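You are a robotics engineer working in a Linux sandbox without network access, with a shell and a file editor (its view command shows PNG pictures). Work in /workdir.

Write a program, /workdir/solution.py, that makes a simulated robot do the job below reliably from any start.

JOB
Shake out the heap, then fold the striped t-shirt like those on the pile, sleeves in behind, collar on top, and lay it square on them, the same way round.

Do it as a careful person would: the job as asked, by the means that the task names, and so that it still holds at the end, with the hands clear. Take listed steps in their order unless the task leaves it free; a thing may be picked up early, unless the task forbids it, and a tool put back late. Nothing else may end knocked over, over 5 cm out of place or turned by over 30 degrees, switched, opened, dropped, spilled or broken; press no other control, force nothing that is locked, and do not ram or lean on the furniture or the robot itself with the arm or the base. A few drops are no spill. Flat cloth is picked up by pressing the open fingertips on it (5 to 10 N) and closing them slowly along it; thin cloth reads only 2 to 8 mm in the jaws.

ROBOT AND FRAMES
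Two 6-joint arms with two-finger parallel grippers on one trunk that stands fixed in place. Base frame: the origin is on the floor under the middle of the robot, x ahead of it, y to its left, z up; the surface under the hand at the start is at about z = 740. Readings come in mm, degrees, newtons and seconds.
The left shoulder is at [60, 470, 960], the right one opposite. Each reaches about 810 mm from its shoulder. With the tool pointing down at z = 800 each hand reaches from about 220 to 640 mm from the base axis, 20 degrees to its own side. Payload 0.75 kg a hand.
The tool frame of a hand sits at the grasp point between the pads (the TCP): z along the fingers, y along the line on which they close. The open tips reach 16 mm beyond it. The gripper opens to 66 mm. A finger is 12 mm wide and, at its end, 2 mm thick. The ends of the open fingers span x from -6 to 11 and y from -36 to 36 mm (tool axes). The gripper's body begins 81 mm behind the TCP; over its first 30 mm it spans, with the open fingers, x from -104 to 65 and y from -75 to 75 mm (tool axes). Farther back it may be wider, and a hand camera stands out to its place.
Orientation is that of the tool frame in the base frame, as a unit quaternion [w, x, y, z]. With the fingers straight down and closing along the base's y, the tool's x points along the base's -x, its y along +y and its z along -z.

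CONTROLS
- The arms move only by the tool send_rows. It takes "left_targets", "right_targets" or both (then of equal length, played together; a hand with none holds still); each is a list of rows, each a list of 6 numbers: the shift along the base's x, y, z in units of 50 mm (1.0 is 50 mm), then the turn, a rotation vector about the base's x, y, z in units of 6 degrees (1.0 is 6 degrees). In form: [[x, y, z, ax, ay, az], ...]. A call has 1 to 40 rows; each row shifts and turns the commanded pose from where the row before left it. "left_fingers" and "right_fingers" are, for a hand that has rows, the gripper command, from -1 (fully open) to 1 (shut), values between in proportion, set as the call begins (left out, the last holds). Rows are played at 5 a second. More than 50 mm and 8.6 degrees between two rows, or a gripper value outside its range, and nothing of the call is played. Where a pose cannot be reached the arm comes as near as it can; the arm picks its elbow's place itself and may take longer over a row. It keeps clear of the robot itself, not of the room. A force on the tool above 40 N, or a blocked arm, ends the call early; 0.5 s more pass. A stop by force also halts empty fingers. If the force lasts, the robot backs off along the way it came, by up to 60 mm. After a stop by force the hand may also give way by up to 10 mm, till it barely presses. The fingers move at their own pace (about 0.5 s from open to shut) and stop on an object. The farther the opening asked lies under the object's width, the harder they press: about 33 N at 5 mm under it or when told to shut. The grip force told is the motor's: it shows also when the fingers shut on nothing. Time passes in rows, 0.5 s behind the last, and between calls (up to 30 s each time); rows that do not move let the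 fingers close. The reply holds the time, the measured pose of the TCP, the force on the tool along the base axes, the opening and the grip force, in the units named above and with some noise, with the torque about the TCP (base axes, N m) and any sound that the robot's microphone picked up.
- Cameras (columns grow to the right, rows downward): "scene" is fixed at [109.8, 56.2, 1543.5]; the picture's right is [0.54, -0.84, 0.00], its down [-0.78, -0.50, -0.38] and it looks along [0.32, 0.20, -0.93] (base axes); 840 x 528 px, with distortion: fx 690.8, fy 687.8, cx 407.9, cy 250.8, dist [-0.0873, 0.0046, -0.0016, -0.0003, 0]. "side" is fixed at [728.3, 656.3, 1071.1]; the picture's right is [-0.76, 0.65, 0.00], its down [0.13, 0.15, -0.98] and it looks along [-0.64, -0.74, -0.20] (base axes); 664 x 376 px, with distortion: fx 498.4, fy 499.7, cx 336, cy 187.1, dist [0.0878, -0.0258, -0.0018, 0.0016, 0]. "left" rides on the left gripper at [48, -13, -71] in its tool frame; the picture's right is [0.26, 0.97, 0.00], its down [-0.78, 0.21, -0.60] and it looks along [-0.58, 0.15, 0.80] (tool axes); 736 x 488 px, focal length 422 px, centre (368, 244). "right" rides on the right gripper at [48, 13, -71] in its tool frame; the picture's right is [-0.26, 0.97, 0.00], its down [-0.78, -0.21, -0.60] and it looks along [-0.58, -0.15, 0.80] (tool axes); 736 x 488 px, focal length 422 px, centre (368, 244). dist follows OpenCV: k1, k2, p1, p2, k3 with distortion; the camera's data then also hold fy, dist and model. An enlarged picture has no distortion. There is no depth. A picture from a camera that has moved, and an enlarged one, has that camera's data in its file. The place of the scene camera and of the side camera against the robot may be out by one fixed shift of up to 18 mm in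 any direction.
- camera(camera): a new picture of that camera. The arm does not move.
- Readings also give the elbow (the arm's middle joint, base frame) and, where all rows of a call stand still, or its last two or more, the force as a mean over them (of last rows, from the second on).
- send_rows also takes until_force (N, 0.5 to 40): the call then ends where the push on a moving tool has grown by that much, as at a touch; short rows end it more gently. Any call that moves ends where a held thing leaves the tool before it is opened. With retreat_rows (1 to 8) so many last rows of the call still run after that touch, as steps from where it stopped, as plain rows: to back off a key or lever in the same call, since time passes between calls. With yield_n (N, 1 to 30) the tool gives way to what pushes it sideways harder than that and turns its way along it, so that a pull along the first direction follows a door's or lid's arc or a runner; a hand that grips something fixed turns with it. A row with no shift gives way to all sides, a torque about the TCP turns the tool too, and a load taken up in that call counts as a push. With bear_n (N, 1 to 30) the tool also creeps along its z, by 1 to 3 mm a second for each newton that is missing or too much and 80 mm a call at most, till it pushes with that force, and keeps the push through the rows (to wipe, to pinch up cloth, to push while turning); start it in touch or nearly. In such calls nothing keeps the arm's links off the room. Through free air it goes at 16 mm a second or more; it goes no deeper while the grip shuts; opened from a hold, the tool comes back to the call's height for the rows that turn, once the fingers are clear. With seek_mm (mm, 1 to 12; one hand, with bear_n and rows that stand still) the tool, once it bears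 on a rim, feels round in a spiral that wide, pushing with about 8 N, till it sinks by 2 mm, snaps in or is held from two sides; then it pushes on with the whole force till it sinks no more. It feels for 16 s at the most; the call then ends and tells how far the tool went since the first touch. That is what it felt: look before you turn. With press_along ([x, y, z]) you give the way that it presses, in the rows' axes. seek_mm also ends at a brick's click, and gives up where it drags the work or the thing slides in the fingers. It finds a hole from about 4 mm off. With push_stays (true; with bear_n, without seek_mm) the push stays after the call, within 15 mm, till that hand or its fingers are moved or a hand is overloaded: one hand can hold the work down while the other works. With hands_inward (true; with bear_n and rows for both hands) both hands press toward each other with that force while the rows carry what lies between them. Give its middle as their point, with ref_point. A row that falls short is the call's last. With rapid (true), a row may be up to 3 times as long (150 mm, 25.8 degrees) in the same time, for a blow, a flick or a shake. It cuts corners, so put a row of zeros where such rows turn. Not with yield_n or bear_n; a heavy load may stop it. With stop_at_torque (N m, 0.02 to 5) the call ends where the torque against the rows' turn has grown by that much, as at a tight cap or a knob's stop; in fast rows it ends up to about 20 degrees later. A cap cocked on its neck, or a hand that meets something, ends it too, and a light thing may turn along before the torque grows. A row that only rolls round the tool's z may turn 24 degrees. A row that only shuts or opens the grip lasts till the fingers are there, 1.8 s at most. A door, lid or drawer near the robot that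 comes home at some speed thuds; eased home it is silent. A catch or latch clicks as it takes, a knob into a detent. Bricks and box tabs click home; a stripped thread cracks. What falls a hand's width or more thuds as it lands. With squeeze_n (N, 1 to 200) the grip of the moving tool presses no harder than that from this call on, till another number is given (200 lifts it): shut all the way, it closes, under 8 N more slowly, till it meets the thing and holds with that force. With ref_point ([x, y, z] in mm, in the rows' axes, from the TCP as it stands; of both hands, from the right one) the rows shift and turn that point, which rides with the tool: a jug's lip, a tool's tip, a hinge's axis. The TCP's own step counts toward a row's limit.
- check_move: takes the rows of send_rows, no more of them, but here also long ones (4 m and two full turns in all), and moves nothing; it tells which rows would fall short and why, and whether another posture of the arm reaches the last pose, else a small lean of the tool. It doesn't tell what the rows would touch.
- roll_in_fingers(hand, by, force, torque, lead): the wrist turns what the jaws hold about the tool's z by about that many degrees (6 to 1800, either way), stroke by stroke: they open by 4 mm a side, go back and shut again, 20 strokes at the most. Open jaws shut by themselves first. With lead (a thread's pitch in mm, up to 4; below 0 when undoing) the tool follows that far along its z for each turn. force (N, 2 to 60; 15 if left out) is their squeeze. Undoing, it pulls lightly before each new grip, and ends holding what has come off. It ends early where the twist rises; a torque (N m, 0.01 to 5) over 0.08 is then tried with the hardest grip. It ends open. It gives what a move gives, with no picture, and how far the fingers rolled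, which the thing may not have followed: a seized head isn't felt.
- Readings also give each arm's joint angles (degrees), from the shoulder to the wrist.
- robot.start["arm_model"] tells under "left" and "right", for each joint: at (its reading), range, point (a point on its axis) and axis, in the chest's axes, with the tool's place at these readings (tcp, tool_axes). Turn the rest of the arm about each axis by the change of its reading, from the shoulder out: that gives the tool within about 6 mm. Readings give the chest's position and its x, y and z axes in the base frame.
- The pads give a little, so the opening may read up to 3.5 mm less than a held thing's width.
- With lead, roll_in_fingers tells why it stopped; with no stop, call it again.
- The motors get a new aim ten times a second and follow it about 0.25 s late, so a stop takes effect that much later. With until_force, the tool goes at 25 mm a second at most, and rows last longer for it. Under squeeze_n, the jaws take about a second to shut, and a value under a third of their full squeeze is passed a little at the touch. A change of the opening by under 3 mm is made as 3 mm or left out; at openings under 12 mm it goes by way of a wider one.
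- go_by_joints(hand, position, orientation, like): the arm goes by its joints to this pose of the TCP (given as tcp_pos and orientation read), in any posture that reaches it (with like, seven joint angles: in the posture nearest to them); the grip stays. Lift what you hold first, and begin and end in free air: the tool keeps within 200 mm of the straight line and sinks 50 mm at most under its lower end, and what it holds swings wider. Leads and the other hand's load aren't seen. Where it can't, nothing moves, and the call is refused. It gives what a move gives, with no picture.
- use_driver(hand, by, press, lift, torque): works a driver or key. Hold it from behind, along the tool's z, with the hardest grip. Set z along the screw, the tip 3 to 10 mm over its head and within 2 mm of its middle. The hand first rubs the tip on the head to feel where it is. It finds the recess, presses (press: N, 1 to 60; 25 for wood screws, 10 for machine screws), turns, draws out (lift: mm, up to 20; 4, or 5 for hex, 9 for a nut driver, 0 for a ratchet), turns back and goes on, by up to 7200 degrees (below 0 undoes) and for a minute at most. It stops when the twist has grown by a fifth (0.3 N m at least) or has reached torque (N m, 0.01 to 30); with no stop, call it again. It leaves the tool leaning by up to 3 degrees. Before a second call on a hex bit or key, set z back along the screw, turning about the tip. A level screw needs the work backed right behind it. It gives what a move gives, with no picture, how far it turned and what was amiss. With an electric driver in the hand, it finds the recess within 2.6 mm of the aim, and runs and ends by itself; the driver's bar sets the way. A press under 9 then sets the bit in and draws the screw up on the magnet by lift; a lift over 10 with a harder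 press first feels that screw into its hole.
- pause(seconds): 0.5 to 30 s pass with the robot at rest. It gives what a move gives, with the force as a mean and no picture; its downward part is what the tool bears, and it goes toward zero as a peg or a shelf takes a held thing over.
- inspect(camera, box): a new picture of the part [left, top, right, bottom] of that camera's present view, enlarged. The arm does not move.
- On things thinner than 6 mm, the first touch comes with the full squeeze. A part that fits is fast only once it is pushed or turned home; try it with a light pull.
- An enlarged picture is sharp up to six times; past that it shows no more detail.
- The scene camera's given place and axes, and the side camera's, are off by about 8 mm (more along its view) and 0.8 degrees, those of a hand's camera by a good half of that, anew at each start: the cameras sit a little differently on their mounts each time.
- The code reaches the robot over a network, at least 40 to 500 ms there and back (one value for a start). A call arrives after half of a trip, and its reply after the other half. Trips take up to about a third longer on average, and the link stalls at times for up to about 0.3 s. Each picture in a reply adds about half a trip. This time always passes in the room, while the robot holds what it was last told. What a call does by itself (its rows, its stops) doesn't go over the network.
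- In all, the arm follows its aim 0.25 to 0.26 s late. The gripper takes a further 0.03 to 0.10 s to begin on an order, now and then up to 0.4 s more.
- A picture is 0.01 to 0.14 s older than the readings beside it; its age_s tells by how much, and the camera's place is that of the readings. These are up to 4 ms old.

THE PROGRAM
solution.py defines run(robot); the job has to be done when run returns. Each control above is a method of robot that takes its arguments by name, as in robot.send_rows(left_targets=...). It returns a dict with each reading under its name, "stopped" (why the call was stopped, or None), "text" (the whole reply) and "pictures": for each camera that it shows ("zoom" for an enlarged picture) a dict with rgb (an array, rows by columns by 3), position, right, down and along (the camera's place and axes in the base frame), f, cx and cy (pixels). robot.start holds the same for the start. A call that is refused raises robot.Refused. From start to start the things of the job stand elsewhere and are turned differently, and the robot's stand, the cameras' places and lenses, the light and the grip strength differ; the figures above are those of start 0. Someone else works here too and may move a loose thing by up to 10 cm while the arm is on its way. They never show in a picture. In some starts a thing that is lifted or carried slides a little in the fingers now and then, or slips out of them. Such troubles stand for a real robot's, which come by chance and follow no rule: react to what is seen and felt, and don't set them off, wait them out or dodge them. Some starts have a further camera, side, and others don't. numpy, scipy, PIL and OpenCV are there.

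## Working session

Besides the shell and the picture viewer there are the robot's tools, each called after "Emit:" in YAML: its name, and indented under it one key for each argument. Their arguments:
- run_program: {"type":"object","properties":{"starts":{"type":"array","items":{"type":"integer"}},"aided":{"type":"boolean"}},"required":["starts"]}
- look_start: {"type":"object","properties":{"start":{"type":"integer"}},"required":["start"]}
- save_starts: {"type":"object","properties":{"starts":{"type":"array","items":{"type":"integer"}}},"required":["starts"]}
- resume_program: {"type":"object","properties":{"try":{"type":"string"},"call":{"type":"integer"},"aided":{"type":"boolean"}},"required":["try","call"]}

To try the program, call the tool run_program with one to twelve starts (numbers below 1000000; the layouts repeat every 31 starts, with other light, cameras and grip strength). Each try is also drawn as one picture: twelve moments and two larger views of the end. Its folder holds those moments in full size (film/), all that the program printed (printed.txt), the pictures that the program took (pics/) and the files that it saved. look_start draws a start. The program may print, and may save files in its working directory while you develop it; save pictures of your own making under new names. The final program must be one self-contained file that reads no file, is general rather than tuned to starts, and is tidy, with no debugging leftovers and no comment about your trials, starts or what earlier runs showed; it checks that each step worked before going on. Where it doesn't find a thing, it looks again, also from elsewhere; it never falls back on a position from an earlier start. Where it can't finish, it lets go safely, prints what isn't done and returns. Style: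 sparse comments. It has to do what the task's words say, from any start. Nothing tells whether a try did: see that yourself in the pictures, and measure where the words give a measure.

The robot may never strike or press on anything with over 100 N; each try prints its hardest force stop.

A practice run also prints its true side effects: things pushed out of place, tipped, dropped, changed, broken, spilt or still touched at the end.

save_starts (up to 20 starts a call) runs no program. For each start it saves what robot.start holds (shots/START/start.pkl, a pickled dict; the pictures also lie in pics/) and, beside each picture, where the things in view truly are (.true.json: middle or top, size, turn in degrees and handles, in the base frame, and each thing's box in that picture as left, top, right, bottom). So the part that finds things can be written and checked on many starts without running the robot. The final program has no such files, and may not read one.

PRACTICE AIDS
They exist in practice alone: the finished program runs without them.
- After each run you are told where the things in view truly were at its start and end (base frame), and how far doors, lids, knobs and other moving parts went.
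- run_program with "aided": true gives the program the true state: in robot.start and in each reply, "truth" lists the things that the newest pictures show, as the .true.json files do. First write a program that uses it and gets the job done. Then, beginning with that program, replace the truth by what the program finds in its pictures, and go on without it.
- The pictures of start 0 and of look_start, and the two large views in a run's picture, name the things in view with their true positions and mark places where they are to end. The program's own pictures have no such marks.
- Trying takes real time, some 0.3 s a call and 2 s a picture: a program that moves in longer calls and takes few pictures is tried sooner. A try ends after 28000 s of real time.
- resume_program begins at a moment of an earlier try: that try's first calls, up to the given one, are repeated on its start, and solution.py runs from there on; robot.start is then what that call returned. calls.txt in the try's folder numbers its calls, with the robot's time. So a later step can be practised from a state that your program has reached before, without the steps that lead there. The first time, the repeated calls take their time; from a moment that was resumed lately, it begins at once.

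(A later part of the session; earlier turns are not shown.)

```bash
cd /workdir; cat dev/task.py | head -520
```

```text
PARK = {h: (np.array([330.0, 560.0 * SIDE[h], 1080.0]), tool()) for h in HANDS}
BOARD_SIDE = 113.5
RUN_PER_DEGREE = 3.3
RUN_PER_DRIFT = 4.3
SHIRT_LENGTH = 423.0
OPEN_HEM = 255.0
HOLDS = 1.3
NEAT, REFOLD = 25.0, 32.0
ROUNDS = 7
FAR_CORNERS, LEFT_CORNERS = {"left": 55, "right": -55}, {"left": 45, "right": 135}


def pair(frame, ahead, apart, up, yaw, lean, toward):
    """Mirrored poses of both hands about a frame's middle line; yaw and toward count inward."""
    return {h: (frame(ahead, apart * SIDE[h], up), tool(frame.angle - yaw * SIDE[h], lean, frame.angle - toward * SIDE[h]))
            for h in HANDS}


def hang_over(frame, ahead, up, apart=48, yaw=-110, lean=45):
    """Both hands close together and leaning apart, turned no farther to the right than the wrists allow.

    The lean keeps the hanging sides folded in; the right hand, which pinches with a lean already, gets more of it.
    """
    spin = turned(UP * np.radians(max(0.0, -2 - frame.angle)))
    leans = {"left": lean, "right": lean + np.interp(up, [45, 200], [0, 14])}
    return {h: (tip, spin @ rot) for h in HANDS for tip, rot in [pair(frame, ahead, apart, up, yaw, leans[h], 80)[h]]}


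def grips_across(frame):
    """Grips on both sides of a frame's origin that raise one ridge across it."""
    return {"left": (frame(0, 54), (frame.angle + 90, -5)), "right": (frame(0, -54), (frame.angle - 90, -28))}


def no_farther(hand, tip, reach):
    out = tip - shoulder(hand)
    return tip - unit(out * (1, 1, 0)) * max(0.0, np.linalg.norm(out) - reach)


def peek_pose(hand, point, yaw):
    """A pose that shows the hand's camera a point of the table from near by; None if the view would be too flat."""
    rot = within_reach(hand, point + UP * 50, tool(yaw), need=35)
    steep = (rot @ (-0.58, 0.0, 0.8))[2] < -0.38
    tip = np.maximum(point - rot @ (-22, 0, 50), (222, -np.inf, 0))
    return (tip + UP * max(0.0, 4 - base_gap(tip, rot)) * 2, rot) if steep else None


def outline(view, width):
    """The shirt's frame, at the collar's end of its middle line, its length, its body's width and its points.

    What the camera does not see of it is made up from the size that it should have.
    """
    points = SPOTS[view.largest(view.shirt, "shirt")]
    hem, end = np.percentile(points[:, 0], [1.5, 99.9]) + (-6, 2)
    stations = np.arange(hem + 46, end - 25, 8)
    sides = edges(points, Frame((0, 0), 0), stations)
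    seen = np.array([[view.shows(np.array([x, y])) for y in both + (12, -12)] for x, both in zip(stations, sides)])
    body, widths = stations < hem + 220, sides @ (1, -1)
    usable = seen.any(axis=1) & body | seen.all(axis=1) & (widths < 215)
    if usable.sum() < 12:
        raise Trouble("the shirt's sides are not in sight")
    middles = np.nanmean(np.where(seen, sides - (width / 2, -width / 2), np.nan)[usable], axis=1)
    line = np.polyfit(stations[usable], middles, 1)
    if not all(view.shows(np.array([end + 12, np.polyval(line, end) + y])) for y in (-45, 45)):
        end = max(end, hem + SHIRT_LENGTH)
    frame = Frame((end, np.polyval(line, end)), np.degrees(np.arctan(line[0])))
    widths = widths[seen.all(axis=1) & body]
    log('  outline', frame, 'hem', hem, *edges(points, frame, [-390, -300, -205, -120, -50]).T)  #D
    return frame, end - hem, np.median(widths) if len(widths) else width, points


def free_band(view):
    """The right and left limits of the free table between the shorts and the pile."""
    shorts = [SPOTS[part][:, 1].max() for part in blobs(view.green, 600)]
    pile = [SPOTS[part][:, 1].min() for part in blobs(view.red & (SPOTS[..., 1] > 0), 600)]
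    return max([y for y in shorts if y < 0], default=-400.0), min(pile, default=400.0)


class Job:
    def __init__(self, robot):
        self.robot, self.arms = robot, Arms(robot)
        self.shift = np.zeros(2)
        self.shirt = self.pile = self.pushed_to = self.home = self.home_from_above = None
        self.shaken = self.stacked = False
        self.least_hem, self.shake_by = OPEN_HEM, None

        self.plan = min([([240, 45, 1047], 'shake left'), ([317, -248, 1167], 'shake right'), ([297, -67, 1047], 'shake left'), ([302, -42, 1047], 'shake right'), ([243, 4, 1111], 'spread left'), ([241, -2, 1131], 'none'), ([218, -101, 1155], 'spread right'), ([299, -54, 1047], 'shake both'), ([292, -89, 1071], 'stack left'), ([231, -67, 1123], 'fold right'), ([298, -64, 1095], 'shake left'), ([292, -84, 1048], 'shake right')], key=lambda t: np.linalg.norm(np.array(t[0]) - robot.start['pictures']['right']['position']))[1]; log('PLAN', self.plan)  #D
    def fault(self, where):  #D
        if self.plan.startswith(where):  #D
            hands = [h for h in HANDS if self.plan.endswith((h, 'both'))]; self.plan = 'done'  #D
            self.arms.fingers(hands, 30); self.arms.wait(hands, 3); self.arms.fingers(hands, 0); self.check_hold()  #D
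    def attempt(self, step, *arguments, tries=3):
        for remaining in reversed(range(tries)):
            try:
                return step(*arguments)
            except Trouble as trouble:
                print(f"{step.__name__}: {trouble}")
                log('TROUBLE', step.__name__, trouble)  #D
                self.let_go()
                if not remaining or isinstance(trouble, Mess):
                    raise

    def let_go(self):
        """Lay down whatever is held and park the hands."""
        arms = self.arms
        holding = [h for h in HANDS if HOLDS / 2 < arms.width(h) < 15 and arms.aim[h][0][2] > TABLE + 120]
        if holding:
            self.shake_by, tips = None, np.array([arms.aim[h][0] for h in holding])
            extra = np.ptp(tips[:, 0]) / 2
            with suppress(Trouble):
                arms.path([arms.shifted(holding, np.array(spot) - tips.mean(axis=0))
                           for spot in ((540 - extra, 0, 1270 - extra), (280 + extra, 0, TABLE + 35))])
        arms.fingers(HANDS, 45)
        for h in HANDS:
            with suppress(Trouble):
                arms.move(arms.shifted([h], UP * max(0.0, 980 - arms.aim[h][0][2])))
        for h in HANDS:
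            with suppress(Trouble):
                arms.move({h: PARK[h]})
        self.park_by_joints()

    def park_by_joints(self):
        for h in HANDS:
            with suppress(Trouble):
                self.arms.settle(h, *PARK[h])

    def picture(self, camera):
        return self.robot.camera(camera=camera)["pictures"][camera]

    def look(self, z=TABLE + 6):
        self.arms.move(PARK)
        if self.arms.adrift:
            self.park_by_joints()
        return View(self.picture("scene"), z, self.shift)

    def find_shirt(self, z=TABLE + 6):
        """A view of the shirt, from a hand if the scene camera has none, and the points that it covers."""
        view = self.look(z)
        for hand in HANDS:
            if not blobs(view.shirt, 12000):
                self.arms.move({**PARK, hand: (np.array([290.0, 130 * SIDE[hand], 1080.0]), tool())}, opening=JAW)
                view = View(self.picture(hand), z)
        return view, SPOTS[view.largest(view.shirt, "shirt")]

    def look_closely(self, spots):
        """Follow the cloth to its outermost points with the hands' cameras; spots maps hand to (point, outward, yaw).

        A hand that cannot get a steep view takes over the other hand's correction.
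        """
        found, unsure = {}, {h: spots[h][0] for h in spots}
        for hover in (100, 20, 20, 20, 20):
            poses = {h: pose for h in unsure for pose in [peek_pose(h, unsure[h], spots[h][2])] if pose}
            if not poses:
                correction = np.mean([found[h] - spots[h][0] for h in found] or [np.zeros(3)], axis=0)
                return {h: found.get(h, spots[h][0] + correction) for h in spots}
            self.arms.path([{h: (tip + UP * hover, rot) for h, (tip, rot) in poses.items()}, poses], opening=JAW)
            for h in poses:
                view = View(self.picture(h), TABLE + 4)
                near = view.shirt & (np.linalg.norm(SPOTS - unsure[h][:2], axis=2) < 75)
                found[h] = extreme(SPOTS[view.largest(near, "shirt", 300)], spots[h][1])
                log('  peek', h, unsure[h], found[h] - unsure[h])  #D
            unsure = {h: found[h] for h in poses if np.linalg.norm(found[h] - unsure[h]) > 35}
        raise Trouble("the shirt is not where it was seen")

    def pinch(self, grips, middle=None, opening=40.0, hover=130.0, wanted=HOLDS, give=0.0):
        """Pinch up the cloth; grips maps hand to (point, (yaw, lean)).

        A catch thinner than wanted is tried again, deeper and nearer to the cloth's middle. With give, the press
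        slants toward the shoulder, so that leaning fingertips do not wedge on the bare table.
        """
        def at(up):
            poses = {}
            for h in thin:
                point, grip = grips[h]
                inward = 0 if middle is None else unit(middle - point) * 9 * misses
                slant = way(heading(point - shoulder(h))) * give * min(up - 3, 9)
                poses[h] = (point + inward + slant + UP * up, tool(*grip))
            return poses

        arms, thin = self.arms, list(grips)
        log('  grips', grips)  #D
        for misses, depth in enumerate((7, 11, 13)):
            wide = min(JAW, opening + 6 * misses)
            if misses:
                arms.fingers(thin, wide)
            try:
                arms.path([at(28 if misses else hover), at(12), dict(at(-depth), step=10)], opening=wide)
                arms.say('press')  #D
            except Trouble:
                if any(np.linalg.norm(arms.pose(h)[0] - at(3)[h][0]) > 20 for h in thin):
                    raise
            arms.fingers(thin, 0)
            arms.say('shut')  #D
            thin = [h for h in thin if arms.width(h) < (HOLDS if misses else wanted)]
            if not thin:
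                return
        raise Trouble("the fingers did not catch the cloth")

    def check_hold(self):
        if min(self.arms.width(h) for h in HANDS) < HOLDS / 2:
            raise Trouble("the cloth slipped from the fingers")

    def release(self, hands, opening):
        self.arms.fingers(hands, opening)
        self.arms.move(self.arms.shifted(hands, UP * 110))

    def shake(self, top, depth, times):
        top = {h: (tip, within_reach(h, tip, rot)) for h, (tip, rot) in top.items()}
        low = {h: (tip - UP * depth, rot) for h, (tip, rot) in top.items()}
        self.arms.path([low, low, top, top] * times, step=148, rapid=True)
        self.check_hold()

    def look_down(self, post, z):
        """The left hand's view down between its fingers from a post over the table."""
        rot = tool(75, -47, 85)
        self.arms.move({"left": (post - rot @ (48, -13, -87), rot)}, opening=JAW)
        return View(self.picture("left"), z)

    def see_pile(self, post=None):
        """The pile's top as the scene camera sees it, or the left hand's from a post; None if too little shows."""
        z = PILE_TOP + (15 if self.stacked else -5)
        view = self.look(z) if post is None else self.look_down(post, z)
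        tops = blobs(view.shirt if self.stacked else view.red, 0.35 * PILE[0] * PILE[1])
        top = fit_top(view, tops[0], self.pile.angle if self.stacked and self.pile else None) if tops else None
        t = truth(self.arms.last, 'red t') or truth(self.arms.last, 'board'); log('  pile', post, top, t and (t['centre'], t['yaw'] + 90))  #D
        return top

    def find_pile(self):
        """Look for the pile, with the hand too if need be."""
        self.pile = self.see_pile()
        if not self.pile:
            sightings = (self.see_pile(np.array([380.0, y, 1150.0])) for y in (520, 340, 680))
            rough = next(filter(None, sightings), None)
            self.pile = rough and self.see_pile(rough(up=340))
            if self.pile and self.pushed_to:  # sideways, the fingertips knew better than the hand's camera
                self.pile.origin[1] += np.clip(self.pushed_to.origin[1] - self.pile.origin[1], -30, 30)
        if not self.pile:
            raise Trouble("the pile is not in sight")
        return self.pile

    def note_home(self):
        """Note where the pile stands before it is first pushed."""
        if not self.home:
            self.home_from_above = self.see_pile(self.pile(up=340))
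            if not self.home_from_above:
                raise Trouble("the pile is not where it was seen")
            self.home = self.pile

    def push_board(self, travel, turn, drift):
        """One push of two fingertips on the board's side, which moves it left, round and ahead by so much."""
        self.note_home()
        arms, start, side = self.arms, self.pile, -np.sign(travel)
        most = abs(travel) / np.array([2.9, RUN_PER_DRIFT])
        turn, drift = np.clip((turn, drift), -most, most)
        steer = drift / 0.7  # the fingertips slip along the board a little

        def board(part, drift=steer):
            middle = Frame(start.origin, start.angle + turn * part / 2)
            return Frame(middle(drift * part, travel * part), start.angle + turn * part, PILE_TOP)

        def at(part, gap=0.0, up=6.0, least_y=-np.inf):
            frame = board(part)
            tip = on_table(frame(offset, side * (BOARD_SIDE + gap))) + UP * up
            return {"left": (np.maximum(tip, (0, least_y, 0)), tool(frame.angle - 90 * side, 8))}

        offset = np.clip((115.0 ** 2 * np.radians(turn) + side * BOARD_SIDE * steer) / travel, -80, 80)
        offset += max(0.0, 270 - min(at(part, gap)["left"][0][0] for part in (0, 1) for gap in (0, 45)))
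        log('  push', start, 'travel %.0f turn %.0f drift %.0f offset %.0f' % (travel, turn, drift, offset), '->', board(1, drift))  #D
        # Fingertips that start sliding inward close before the shoulder dig in, so they get a run-up.
        high, over, low, down = (at(0, 45, up, 545 if travel < 0 else -np.inf) for up in (200, 140, 26, 6))
        arms.move({"left": (high["left"][0], tool())}, opening=JAW)
        arms.path([over, low, dict(down, step=10)])
        self.pile = self.pushed_to = None
        course = [down] * 3 + [at(0, 45)] + [at(part) for part in np.linspace(0, 1, 5)] + [at(1, -5)]
        arms.path(course, step=18, bear_n=1.5, press_along=[0, 0, -1])
        arms.say('pushed')  #D
        above = at(1, 40, 230)["left"][0]
        arms.path([at(1, 20, 22), at(1, 40, 150), {"left": (above, tool())}])
        arms.settle("left", above, tool())
        self.pushed_to = board(1, drift)
        if self.stacked:
            self.pile = self.pushed_to

    def way_to(self, goal):
        """How far left, round and ahead the pile has to go."""
        pile = self.pile or self.find_pile()
        turn = wrap(goal.angle - pile.angle)
        drift, travel = Frame(pile.origin, pile.angle + turn / 2).local(goal.origin)
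        return travel, turn, drift

    def move_pile(self, goal):
        """Slide the pile on its board to a frame, by way of the left where it has to go far ahead or turn far."""
        for _ in range(7):
            travel, turn, drift = self.way_to(goal)
            if abs(travel) < 15 and abs(drift) < 15 and abs(turn) < 10:
                return
            needed, detour = RUN_PER_DEGREE * abs(turn), RUN_PER_DRIFT * abs(drift) - abs(travel)
            if detour > RUN_PER_DRIFT * 12:
                turn, travel = turn / 2, max(travel, 0) + max(detour / 2, 45)
            elif abs(turn) > 8 and abs(travel) > needed + 40:
                via = Frame(goal.origin, goal.angle - turn / 2)(0, -np.sign(travel) * needed)
                turn, (drift, travel) = 0.0, self.pile.local(via)
            elif abs(travel) < needed * 0.6 and abs(turn) >= 10:
                turn, travel = turn / 2, needed / 2
            self.push_board(travel, turn, drift)
        raise Trouble("the pile's board does not go where it is pushed")

    def make_room(self):
        """Push the pile clear of the shirt, to a place from which it can be pushed in again near enough."""
        for _ in range(4):
            pile = self.find_pile()
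            (x, y, _), needed = pile.origin, RUN_PER_DEGREE * abs(pile.angle)
            too_far = x + needed * np.radians(pile.angle) / 2 - (y - needed - 215) / RUN_PER_DRIFT - 345
            if y > 350 and too_far < 20:
                return
            travel = max(385 - y, needed, min(too_far * RUN_PER_DRIFT / 2, 150))
            self.push_board(*self.way_to(Frame((min(x, 345), y + travel), 0)))
        raise Trouble("the pile's board does not go where it is pushed")

    def sleeve_ends(self):
        """The two ends of a heap, or the chosen corners of a shirt that was laid down before, and its middle."""
        view, points = self.find_shirt(TABLE + 10)
        ends = self.shake_by and {h: extreme(points, way(self.shake_by[h])) for h in HANDS}
        if not ends or np.linalg.norm(ends["left"] - ends["right"]) < 165:
            ends = far_ends(points)
        self.arms.say('heap'); log('  ends', ends, free_band(view), len(points) * 4)  #D
        return ends, on_table(points.mean(axis=0)), free_band(view)

    def draw_nearer(self, end, middle):
        """With the left hand, draw the heap's right end toward the right hand; returns how far."""
        arms, inward = self.arms, unit(middle - end)
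        arms.path([arms.shifted(HANDS, UP * 110), {"right": PARK["right"]}])
        point = end + inward * 30
        self.pinch({"left": (point, level_grip("left", point, heading(inward) - 180, 0, 40))}, middle)
        pull = unit(on_table((420, -55)) - point) * np.clip(np.linalg.norm(point - shoulder("right")) - 650, 55, 85)
        arms.path([arms.shifted(["left"], UP * 30), arms.shifted(["left"], UP * 22 + pull)], step=25)
        self.release(["left"], 50)
        return pull

    def shake_out(self):
        """Lift the heap by its sleeves, shake it and lay it down with the hem near."""
        ends, middle, (right, left) = self.sleeve_ends()

        def grip(hand):
            inward = unit(middle - ends[hand])
            point = ends[hand] + inward * 26
            return point, level_grip(hand, point, -65 * SIDE[hand] if self.shaken else heading(inward), 20, 60)

        for remaining in reversed(range(3)):
            seen = self.look_closely({h: (ends[h], ends[h] - middle, grip(h)[1][0]) for h in HANDS})
            ends, middle = seen, middle + np.mean([seen[h] - ends[h] for h in HANDS], axis=0)
            if np.linalg.norm(grip("right")[0] - shoulder("right")) < 701 or not remaining:
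                break
            pull = self.draw_nearer(ends["right"], middle)
            ends["right"], middle = ends["right"] + pull, middle + pull / 4
        grips = {h: grip(h) for h in HANDS}
        self.pinch(grips, middle, opening=30 if self.shaken else 40, hover=55, give=0.6)
        apart, descent = 205, ((272, 1070), (272, 1010), (535, 772, 10))
        if self.shaken:
            apart = np.clip(np.linalg.norm(grips["left"][0] - grips["right"][0]) / 2, 65, 205)
            descent = ((400, 1260), (272, 1260), (290, 1170), (600, 772, 10))
        lane = Frame((0, np.clip(0, right + 200, left - 290)), 0, 0)

        def hang(x, z, lean=25):
            return pair(lane, x, apart, z, 90, lean if apart > 110 else 38, 60)

        self.arms.move(self.arms.shifted(HANDS, UP * 100))
        self.check_hold()
        self.shaken, self.shake_by, self.least_hem = True, None, np.clip(2 * apart + 10, 185, OPEN_HEM)
        self.arms.move(hang(430, 1190))
        self.fault('shake')  #D
        self.shake(hang(430, 1190), 140, 2)
        self.arms.path([hang(*spot) for spot in descent])
        self.arms.say('laid')  #D
        self.check_hold()
        self.release(HANDS, 50)
        self.shake_by = FAR_CORNERS

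    def hem_corners(self):
        """Find the hem's corners closely, and from them how far off the scene camera places things.

        If the hem lies at the far end, those of a side take their place, which gives the shirt a quarter turn.
        """
        def check_gap(pair, least):
            if np.linalg.norm(pair["left"] - pair["right"]) < least:
                self.shake_by = None
                raise Mess("the hem does not lie open")

        view, points = self.find_shirt()
        edge = 180 + np.clip(collar_astray(view, points), -90, 90)
        outward = {h: way(edge - 45 * SIDE[h]) for h in HANDS}
        guesses = {h: extreme(points, outward[h]) for h in HANDS}
        self.arms.say('first'); log('  corners', guesses, len(points) * GRID ** 2, free_band(view), 'edge', edge)  #D
        check_gap(guesses, 170)
        corners = self.look_closely({h: (guesses[h], outward[h], 0.0) for h in HANDS})
        check_gap(corners, self.least_hem)
        errors = [corners[h] - guesses[h] for h in HANDS
                  if view.shows(guesses[h], 16) and np.linalg.norm(corners[h] - guesses[h]) < 35]
        if errors:
            self.shift += np.mean(errors, axis=0)[:2]
        log('  shift', self.shift)  #D
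        return corners, free_band(view)[0]

    def spread(self):
        """Lift the shirt by its hem, so that the collar falls free, and lay it out flat with the collar away."""
        corners, right = self.hem_corners()
        across = corners["left"] - corners["right"]
        hem, half = Frame(corners["right"] + across / 2, heading(across) - 90), np.linalg.norm(across) / 2
        inset = min(21, half - 86)
        spots = {h: np.maximum(no_farther(h, corners[h] + hem.ahead * 12 - hem.left * SIDE[h] * inset, 700), (240, -np.inf, 0))
                 for h in HANDS}
        self.pinch({h: (spots[h], level_grip(h, spots[h], hem.angle)) for h in HANDS}, hem(130), hover=55, wanted=2.1)
        lane = Frame((0, np.clip(right + 165, 0, 15)), 0, 0)

        def hang(x, z, lean=30):
            return pair(lane, x, np.clip(132, half - inset - 20, half - inset + 6), z, 15, lean, 30)

        self.arms.path([self.arms.shifted(HANDS, np.array([30.0, 0.0, 70.0])), hang(330, 900, 15), hang(450, 1260)])
        self.fault('spread')  #D
        self.shake(hang(450, 1260), 100, 1)
        self.arms.move(hang(645, 1230))
        self.arms.wait(HANDS, 2)
        self.arms.path([hang(645, 1160), hang(280, 800, 10), hang(234, 762, 0)])
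        self.arms.say('laid')  #D
        self.check_hold()
        self.release(HANDS, 35)
        self.shake_by = FAR_CORNERS
        if 2 * half < OPEN_HEM:
            raise Mess("the hem's corners are still folded under")
        self.note_spread_shirt()

    def note_spread_shirt(self):
        view = self.look()
        self.arms.say('second')  #D
        if collar_astray(view, SPOTS[view.largest(view.shirt, "shirt")]):
            raise Trouble("the collar does not lie at the far end")
        shirt, length, width, _ = outline(view, 318)
        if length < SHIRT_LENGTH - 25 or width < 295:
            raise Trouble("the shirt does not lie flat")
        log('  navy', view.navy.sum() * 4, view.shows(shirt(-20), 55), collar_offset(view, shirt, 85))  #D
        if view.shows(shirt(-20), 55) and collar_offset(view, shirt, 85) is not None and view.navy.sum() * GRID ** 2 < 2000:
            self.shake_by = LEFT_CORNERS  # laid down by these, it turns over
            raise Mess("the shirt lies on its front")
        aside = collar_offset(view, shirt, 98)
        aside = -4.0 if aside is None else np.clip(aside, -30, 30)
        self.shirt = Frame(shirt(0, aside), shirt.angle + np.degrees(aside / 390))
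        log('  shirt', self.shirt, aside)  #D
        if self.plan == 'done': raise StopIteration  #D

    def fold_side(self, hand):
        """Lift one side along the line of its fold and lower it so that the edge and sleeve slide in beneath."""
        shirt, side, other = self.shirt, SIDE[hand], HANDS[hand == "left"]
        spots = {hand: shirt(min(-41, 602 - shirt.origin[0]), 1.5 + 79.5 * side),
                 other: shirt(max(-381, 264 - shirt.origin[0]), 3 + 78 * side)}
        grips = {h: level_grip(h, spots[h], shirt.angle) for h in HANDS}
        self.pinch({h: (spots[h], grips[h]) for h in HANDS}, shirt(-210, 80 * side), opening=34)
        lifted = {h: tool(*grips[h]) for h in HANDS}
        lowered = {h: leaned(tool(grips[h][0], min(grips[h][1], 0)), 22, shirt.angle - 90 * side) for h in HANDS}
        far, high = (185, 175) if hand == "left" else (165, 150)
        course = ((60, 70, lifted), (far, high, lifted), (far - 42, high - 22, lowered), (55, 45, lowered), (5, 18, lowered))

        def at(inward, up, rots):
            tips = {h: spots[h] - shirt.left * side * inward + UP * up for h in HANDS}
            return {h: (no_farther(h, np.minimum(tips[h], (610 - up / 5, np.inf, np.inf)), 795), rots[h]) for h in HANDS}

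        if self.plan.startswith('fold'): self.arms.path([at(*point) for point in course[:2]], step=30); self.fault('fold')  #D
        self.arms.path([at(*point) for point in course], step=30)
        self.arms.say('under')  #D
        self.check_hold()
        self.release(HANDS, 22)
        view = self.look()
        wide = shirt.local(SPOTS[view.largest(view.shirt, "shirt")])[:, 1] * side
        self.arms.say('half'); log('  wide', wide.max())  #D
        if wide.max() > 120:
            raise Trouble(f"the {hand} side is not folded in")

    def strip(self):
        shirt, length, width, points = outline(self.look(), 176)
        if length < SHIRT_LENGTH - 35 or not 135 < width < 205 or abs(shirt.angle) > 11:
            raise Mess("the shirt is not folded to a straight strip")
        return shirt, points

    def fetch_pile(self):
        """Bring the pile beside the folded strip, where both hands reach it."""
        points = self.strip()[1]
        self.arms.say('strip')  #D
        beside = points[points[:, 0] < 490, 1].max() + 126
        for _ in range(4):
            travel, turn, drift = self.way_to(Frame((np.clip(self.find_pile().origin[0], 330, 340), beside), 0))
            if travel > -28:
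                return
            if abs(turn) > 8 and travel < -RUN_PER_DEGREE * abs(turn) - 100:
                travel, drift = -RUN_PER_DEGREE * abs(turn), 0.0
            self.push_board(travel, turn, drift)
        raise Trouble("the pile's board does not go where it is pushed")

    def lay_halves(self, top, hem=0.0, collar=0.0):
        """Lower the hanging shirt at the far end of a frame and draw its fold to the near end.

        The hem half stays where it touches down and the collar half follows the hands; each is aimed so many mm left.
        """
        arms = self.arms

        def at(aim, *spot):
            return hang_over(Frame(top(-86), top.angle + np.degrees(aim / 200), top.origin[2]), *spot)

        while hem > -45 and np.linalg.norm(at(hem, 206, 280)["right"][0] - shoulder("right")) > 803:
            hem -= 3
        arms.path([at(hem, 206, 280), at(hem, 206, 234)], step=35)
        arms.say('over'); log('  aim %.0f %.0f' % (hem, collar))  #D
        self.check_hold()
        sag = {h: UP * (arms.aim[h][0] - arms.pose(h)[0])[2] for h in HANDS}
        course = (at(hem, 206, 208), at(hem, 98, 88), at(collar, 38, 45, 54, -95, 36), at(collar, 0, 22, 57, -85, 30))
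        arms.path([{h: (tip + sag[h], rot) for h, (tip, rot) in poses.items()} for poses in course], step=35)
        arms.say('placed')  #D

    def lift_halves(self):
        self.arms.path([hang_over(self.pile, -53, 55, 54, -95, 36), hang_over(self.pile, 20, 130)], step=35)
```

```bash
cd /workdir; sed -n 520,650p dev/task.py; cat dev/vision.py
```

```text
    def see_halves(self, view):
        """How far left of the pile's middle the hem half and the collar half lie, and how far beyond its end."""
        pile = self.pile
        shirt = next(iter(blobs(view.shirt, 3000)), view.shirt & False)
        stations, collar = np.arange(30, 90, 8), collar_offset(view, pile, 75)
        marks = {} if collar is None else {"collar": collar}
        for hand, edge in zip(HANDS, edges(SPOTS[shirt], pile, stations).T):
            seen = [y * SIDE[hand] for x, y in zip(stations, edge) if view.shows(pile(x, y + 10 * SIDE[hand]), 5)]
            if seen:
                marks[hand] = (np.percentile(seen, 75) - PILE[1] / 2) * SIDE[hand]
        log('  marks', {k: round(v) for k, v in marks.items()}, 'end %.0f' % pile.local(SPOTS[shirt])[:, 0].max(initial=0))  #D
        known, beyond = list(marks.values()) or [0.0], pile.local(SPOTS[shirt])[:, 0].max(initial=0) - PILE[0] / 2
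        left, right = marks.get("left", max(known)), marks.get("right", min(known))
        middle, play = (left + right) / 2, max(0.0, (left - right) / 2 - 6)
        if len(known) < 2:  # one mark alone may only mean a narrow or a wide shirt
            return np.full(2, middle - np.clip(middle, -10, 10)), beyond
        aside = marks.get("collar", middle) - middle
        apart = np.clip(aside, -play, play)
        return np.array([middle - apart, middle + 0.4 * apart + 0.6 * aside]), beyond

    def lay_square(self):
        """Lay the hanging shirt on the pile, anew while it lies askew."""
        aims, back = np.array([-3.0, -5.0]) + self.pile.angle / 2, 0.0
        for slack in (11, 12, 15, np.inf):
            self.lay_halves(Frame(self.pile(-back), self.pile.angle, PILE_TOP), *aims)
            view = View(self.picture("scene"), PILE_TOP + 18, self.shift)
            off, beyond = self.see_halves(view)
            pleated = slack == 11 and collar_offset(view, self.pile, 88) is None
            log('  off', off, pleated)  #D
            if max(*abs(off), beyond) < slack and not pleated:
                break
            aims, back = np.clip(aims - 0.8 * off, -30, 30), np.clip(back + 0.8 * beyond, 0, 18)
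            self.lift_halves()
        if beyond > 5:
            self.arms.move(self.arms.shifted(HANDS, -self.pile.ahead * min(beyond, 20 - back)))

    def stack(self):
        """Lift the strip by its middle, so that it folds in half, and lay it on the pile."""
        if self.stacked:
            return
        shirt = self.strip()[0]
        middle = Frame(shirt(-226), shirt.angle)
        self.pinch(grips_across(middle), opening=62, wanted=3.0)
        self.arms.path([hang_over(middle, 30, 70, 54, -90, 20), hang_over(middle, 50, 335)], step=35)
        self.arms.say('up'); self.fault('stack')  #D
        self.check_hold()
        try:
            self.lay_square()
        finally:
            self.stacked = self.arms.aim["left"][0][2] < TABLE + 120
        self.release(HANDS, 26)

    def misfit(self):
        """By how much the folded shirt misses the pile's size, leaves it bare or has its collar off the middle."""
        self.arms.move(PARK)
        self.arms.say('bundle'); self.picture('scene')  #D
        try: self.picture('side')  #D
        except self.robot.Refused: pass  #D
        view = self.look_down(self.pile(up=460), PILE_TOP + 12)
        shirt, both = (self.pile.local(SPOTS[view.largest(mask, "folded shirt")])
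                       for mask in (view.shirt, morph(view.shirt | view.red, cv2.MORPH_CLOSE, 14)))
        (low, high), rim = (np.percentile(points, [0.1, 99.9], axis=0) for points in (shirt, both))
        collar = collar_offset(view, Frame(self.pile(*(low + high) / 2), self.pile.angle), 60)
        log('BUNDLE', self.pile, 'size', high - low, 'bare', *(rim - (low, high)), 'collar', collar, 'fill %.2f' % (len(shirt) * 4 / np.prod(high - low)))  #D
        return np.inf if collar is None else max(abs(collar), *abs(high - low - PILE), *abs(rim - (low, high)).flat)

    def take_off(self):
        """Lift a badly folded shirt from the pile by its fold and lay it on the table."""
        self.pinch(grips_across(Frame(self.pile(-82), max(self.pile.angle, -2), PILE_TOP + 5)), opening=50, wanted=3.0)
        self.stacked = False
        self.lift_halves()
        self.arms.move(hang_over(self.pile, 60, 285), step=35)
        beside = Frame((465, self.pile.origin[1] - 285), 0, TABLE + 28)
        self.arms.move(hang_over(beside, 60, 325), step=35)
        self.lay_halves(beside)
        self.release(HANDS, 26)

    def put_pile_back(self):
        """Push the pile to where it stood, as the left hand sees it from the same place as then."""
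        goal = self.home
        for slack in (22, 28, 34):
            self.move_pile(goal)
            seen = self.see_pile(self.home(up=340))
            if not seen:
                self.find_pile()
                continue
            off = seen.origin - self.home_from_above.origin
            self.pile = Frame((self.home.origin[0] + off[0], self.pile.origin[1]), seen.angle, PILE_TOP)
            goal = Frame(self.pile.origin - off, self.home.angle)
            log('  back', self.home, 'off', off)  #D
            if np.linalg.norm(off) < slack:
                self.arms.move(PARK)
                self.arms.say('end')  #D
                return
        raise Trouble("the pile's board does not go where it is pushed")

    def fold_and_stack(self):
        if self.stacked:
            self.attempt(self.take_off, tries=2)
        self.attempt(self.make_room)
        self.attempt(self.shake_out)
        self.attempt(self.spread)
        for hand in HANDS:
            self.attempt(self.fold_side, hand, tries=2)
        self.attempt(self.fetch_pile, tries=4)
        self.attempt(self.stack, tries=2)


def run(robot):
    with suppress(StopIteration): return run2(robot)  #D
    return  #D
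def run2(robot):  #D
    job, misfit = Job(robot), None
    job.park_by_joints()
    for remaining in reversed(range(ROUNDS)):
        with suppress(Trouble):
            misfit = None
            job.fold_and_stack()
            misfit = job.attempt(job.misfit)
        if job.stacked and (misfit is None or misfit < REFOLD or remaining < ROUNDS - 2):
            break
    if not job.stacked:
        print("Not done: the shirt is not folded and on the pile.")
    elif misfit is None or misfit > NEAT:
        print("Not done: the shirt is on the pile, but not seen to lie neat and square on it.")
    try:
        if job.home:
            job.attempt(job.put_pile_back, tries=5)
    except Trouble as trouble:
        print(f"Not done: the pile is not back in its place, as {trouble}.")


GRID = 2.0
SPOTS = np.dstack(np.meshgrid(np.arange(176, 780, GRID), np.arange(-620, 840, GRID), indexing="ij"))


def project(picture, points):
    """The pixels of points, and whether the picture shows them."""
    offset = points - picture["position"]
    depth = offset @ picture["along"]
    x, y = (offset @ picture[axis] / np.maximum(depth, 1.0) for axis in ("right", "down"))
    k1, k2, p1, p2, k3 = picture.get("dist", np.zeros(5))
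    r2 = x * x + y * y
    radial = 1 + r2 * (k1 + r2 * (k2 + r2 * k3))
    u = (x * radial + 2 * p1 * x * y + p2 * (r2 + 2 * x * x)) * picture["f"] + picture["cx"]
    v = (y * radial + 2 * p2 * x * y + p1 * (r2 + 2 * y * y)) * picture.get("fy", picture["f"]) + picture["cy"]
    rows, columns = picture["rgb"].shape[:2]
    return u, v, (depth > 1) & (r2 < 1.5) & (u > 1) & (u < columns - 2) & (v > 1) & (v < rows - 2)


def tints(rgb):
    """Log green-to-red, blue-to-red and brightness, relative to the table's wood."""
    level = np.log(cv2.GaussianBlur(rgb.astype(np.float32), (0, 0), 0.8) + 4)
    tint = np.dstack([level[..., 1] - level[..., 0], level[..., 2] - level[..., 0], level.mean(axis=2)])
    some, red = tint[::4, ::4].reshape(-1, 3), rgb[::4, ::4, 0].ravel()
    wood = (some[:, 0] > -0.5) & (some[:, 0] < 0) & (some[:, 1] < some[:, 0] - 0.07) & (some[:, 2] > 4.2)
    if wood.sum() < 200:
        raise Trouble("the table does not show in the picture")

    def typical(chosen):
        return np.median(some[chosen & (some[:, 2] >= np.median(some[chosen, 2]))], axis=0)

    sound = wood & (red <= max(240, np.percentile(red[wood], 4)))  # overexposed wood looks too pale
    return tint - (*typical(sound)[:2], typical(wood)[2])


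def morph(mask, operation, size):
    disc = cv2.getStructuringElement(cv2.MORPH_ELLIPSE, (int(size / GRID) | 1,) * 2)
    return cv2.morphologyEx(mask.astype(np.uint8), operation, disc) > 0


def blobs(mask, least):
    """The connected parts of a mask with at least this area, largest first."""
    _, labels, stats, _ = cv2.connectedComponentsWithStats(mask.astype(np.uint8))
    order = 1 + np.argsort(-stats[1:, cv2.CC_STAT_AREA])
    return [labels == k for k in order if stats[k, cv2.CC_STAT_AREA] * GRID ** 2 >= least]


def extreme(points, direction, band=5.0):
    """The middle of the points that lie farthest along a direction."""
    reach = points @ unit(direction[:2])
    return on_table(points[reach > reach.max() - band].mean(axis=0))


def on_table(point):
    return np.array([point[0], point[1], TABLE], float)


class View:
    """A picture laid onto a level plane, with a mask for each kind of thing."""

    def __init__(self, picture, z, shift=(0.0, 0.0)):
        u, v, self.inside = project(picture, np.dstack([SPOTS - shift, np.full(SPOTS.shape[:2], z)]))
        tint = cv2.remap(tints(picture["rgb"]), u.astype(np.float32), v.astype(np.float32), cv2.INTER_LINEAR)
        green, blue, self.light = np.moveaxis(tint, 2, 0)
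        cloth = self.inside & (green > 0.15) & ((blue > 0.55) & (self.light > -1.0) | (blue > 0.78) & (self.light > -2.2))
        self.shirt = morph(morph(morph(cloth, cv2.MORPH_OPEN, 4), cv2.MORPH_CLOSE, 20), cv2.MORPH_OPEN, 6)
        self.navy = morph(self.shirt & (self.light < -0.55) & (green < 0.42) & (blue > 0.6), cv2.MORPH_OPEN, 5)
        self.red = self.inside & (green < -0.33) & (self.light > -1.8)
        self.green = self.inside & (green > 0.25) & (blue < green * 0.9) & (self.light > -1.8)
        self.known = self.inside & (self.shirt | self.red | self.green | (self.light > -1.0))
        self.tint = tint  #D

    def largest(self, mask, name, least=6000):
        found = blobs(mask, least)
        if not found:
            raise Trouble(f"the {name} is not in sight")
        return found[0]

    def shows(self, point, radius=6):
        """Whether the surroundings of a point can be seen."""
        near = np.linalg.norm(SPOTS - point[:2], axis=2) < radius
        return near.any() and self.known[near].all()


def far_ends(points):
    """The two points that lie farthest apart, by the hand on whose side they are."""
    hull = cv2.convexHull(points.astype(np.float32))[:, 0]
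    gaps = np.linalg.norm(hull[:, None] - hull, axis=2)
    right, left = sorted(hull[list(np.unravel_index(gaps.argmax(), gaps.shape))], key=lambda p: p[1])
    return {"left": on_table(left), "right": on_table(right)}


def edges(points, frame, stations):
    """The (left, right) edges of an outline at distances along a frame; NaN where it has none."""
    ahead, left = frame.local(points).T
    cuts = [left[abs(ahead - station) < 4] for station in stations]
    return np.array([(cut.max() + 1, cut.min() - 1) if len(cut) else (np.nan, np.nan) for cut in cuts])


def collar_offset(view, frame, least):
    """How far left of a frame's middle line the collar lies; None unless so much of its width shows."""
    for patch in blobs(view.navy, 400)[:1]:
        left, right = np.percentile(frame.local(SPOTS[patch])[:, 1], [98, 2])
        if least < left - right < 135:
            return (left + right) / 2
    return None


def collar_astray(view, points):
    """The heading from the shirt's middle to its collar; 0 if that lies at the far end or does not show."""
    for patch in blobs(view.navy, 400)[:1]:
        angle = heading(SPOTS[patch].mean(axis=0) - points.mean(axis=0))
        if abs(angle) > 40:
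            return angle
    return 0.0


def fit_top(view, mask, angle=None):
    """The frame of the pile's top shirt, of which a part may be hidden; its angle may be known."""
    rim = view.known & morph(mask, cv2.MORPH_GRADIENT, 14)
    points, sign = SPOTS[rim], np.where(mask[rim], 1.0, -1.0)
    half = np.array(PILE) / 2 - (5, 3)

    def misfit(pose):
        ahead, left = Frame(pose, pose[2]).local(points).T
        neckline = half[0] - np.interp(abs(left), [20, 50, 66, 90], [10, 0, 9, 19])
        depth = np.min([half[1] + ahead / 20 - abs(left), half[0] + ahead, neckline - ahead], axis=0)
        return -sign @ np.tanh(depth / 3)

    guesses = []
    for turn in range(-44, 45, 4) if angle is None else [angle]:
        axes = Frame((0, 0), turn)
        low, high = np.percentile(axes.local(points[sign > 0]), [1, 99], axis=0)
        guesses += [(*axes(ahead, left)[:2], turn) for ahead in (low[0] + half[0], high[0] - half[0])
                    for left in (low[1] + half[1], high[1] - half[1])]
    simplex = min(guesses, key=misfit) + np.vstack([np.zeros(3), np.diag([5.0, 5.0, 3.0 * (angle is None)])])
    pose = minimize(misfit, simplex[0], method="Nelder-Mead", options={"initial_simplex": simplex, "xatol": 0.2}).x
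    return Frame(pose, pose[2], PILE_TOP)
```

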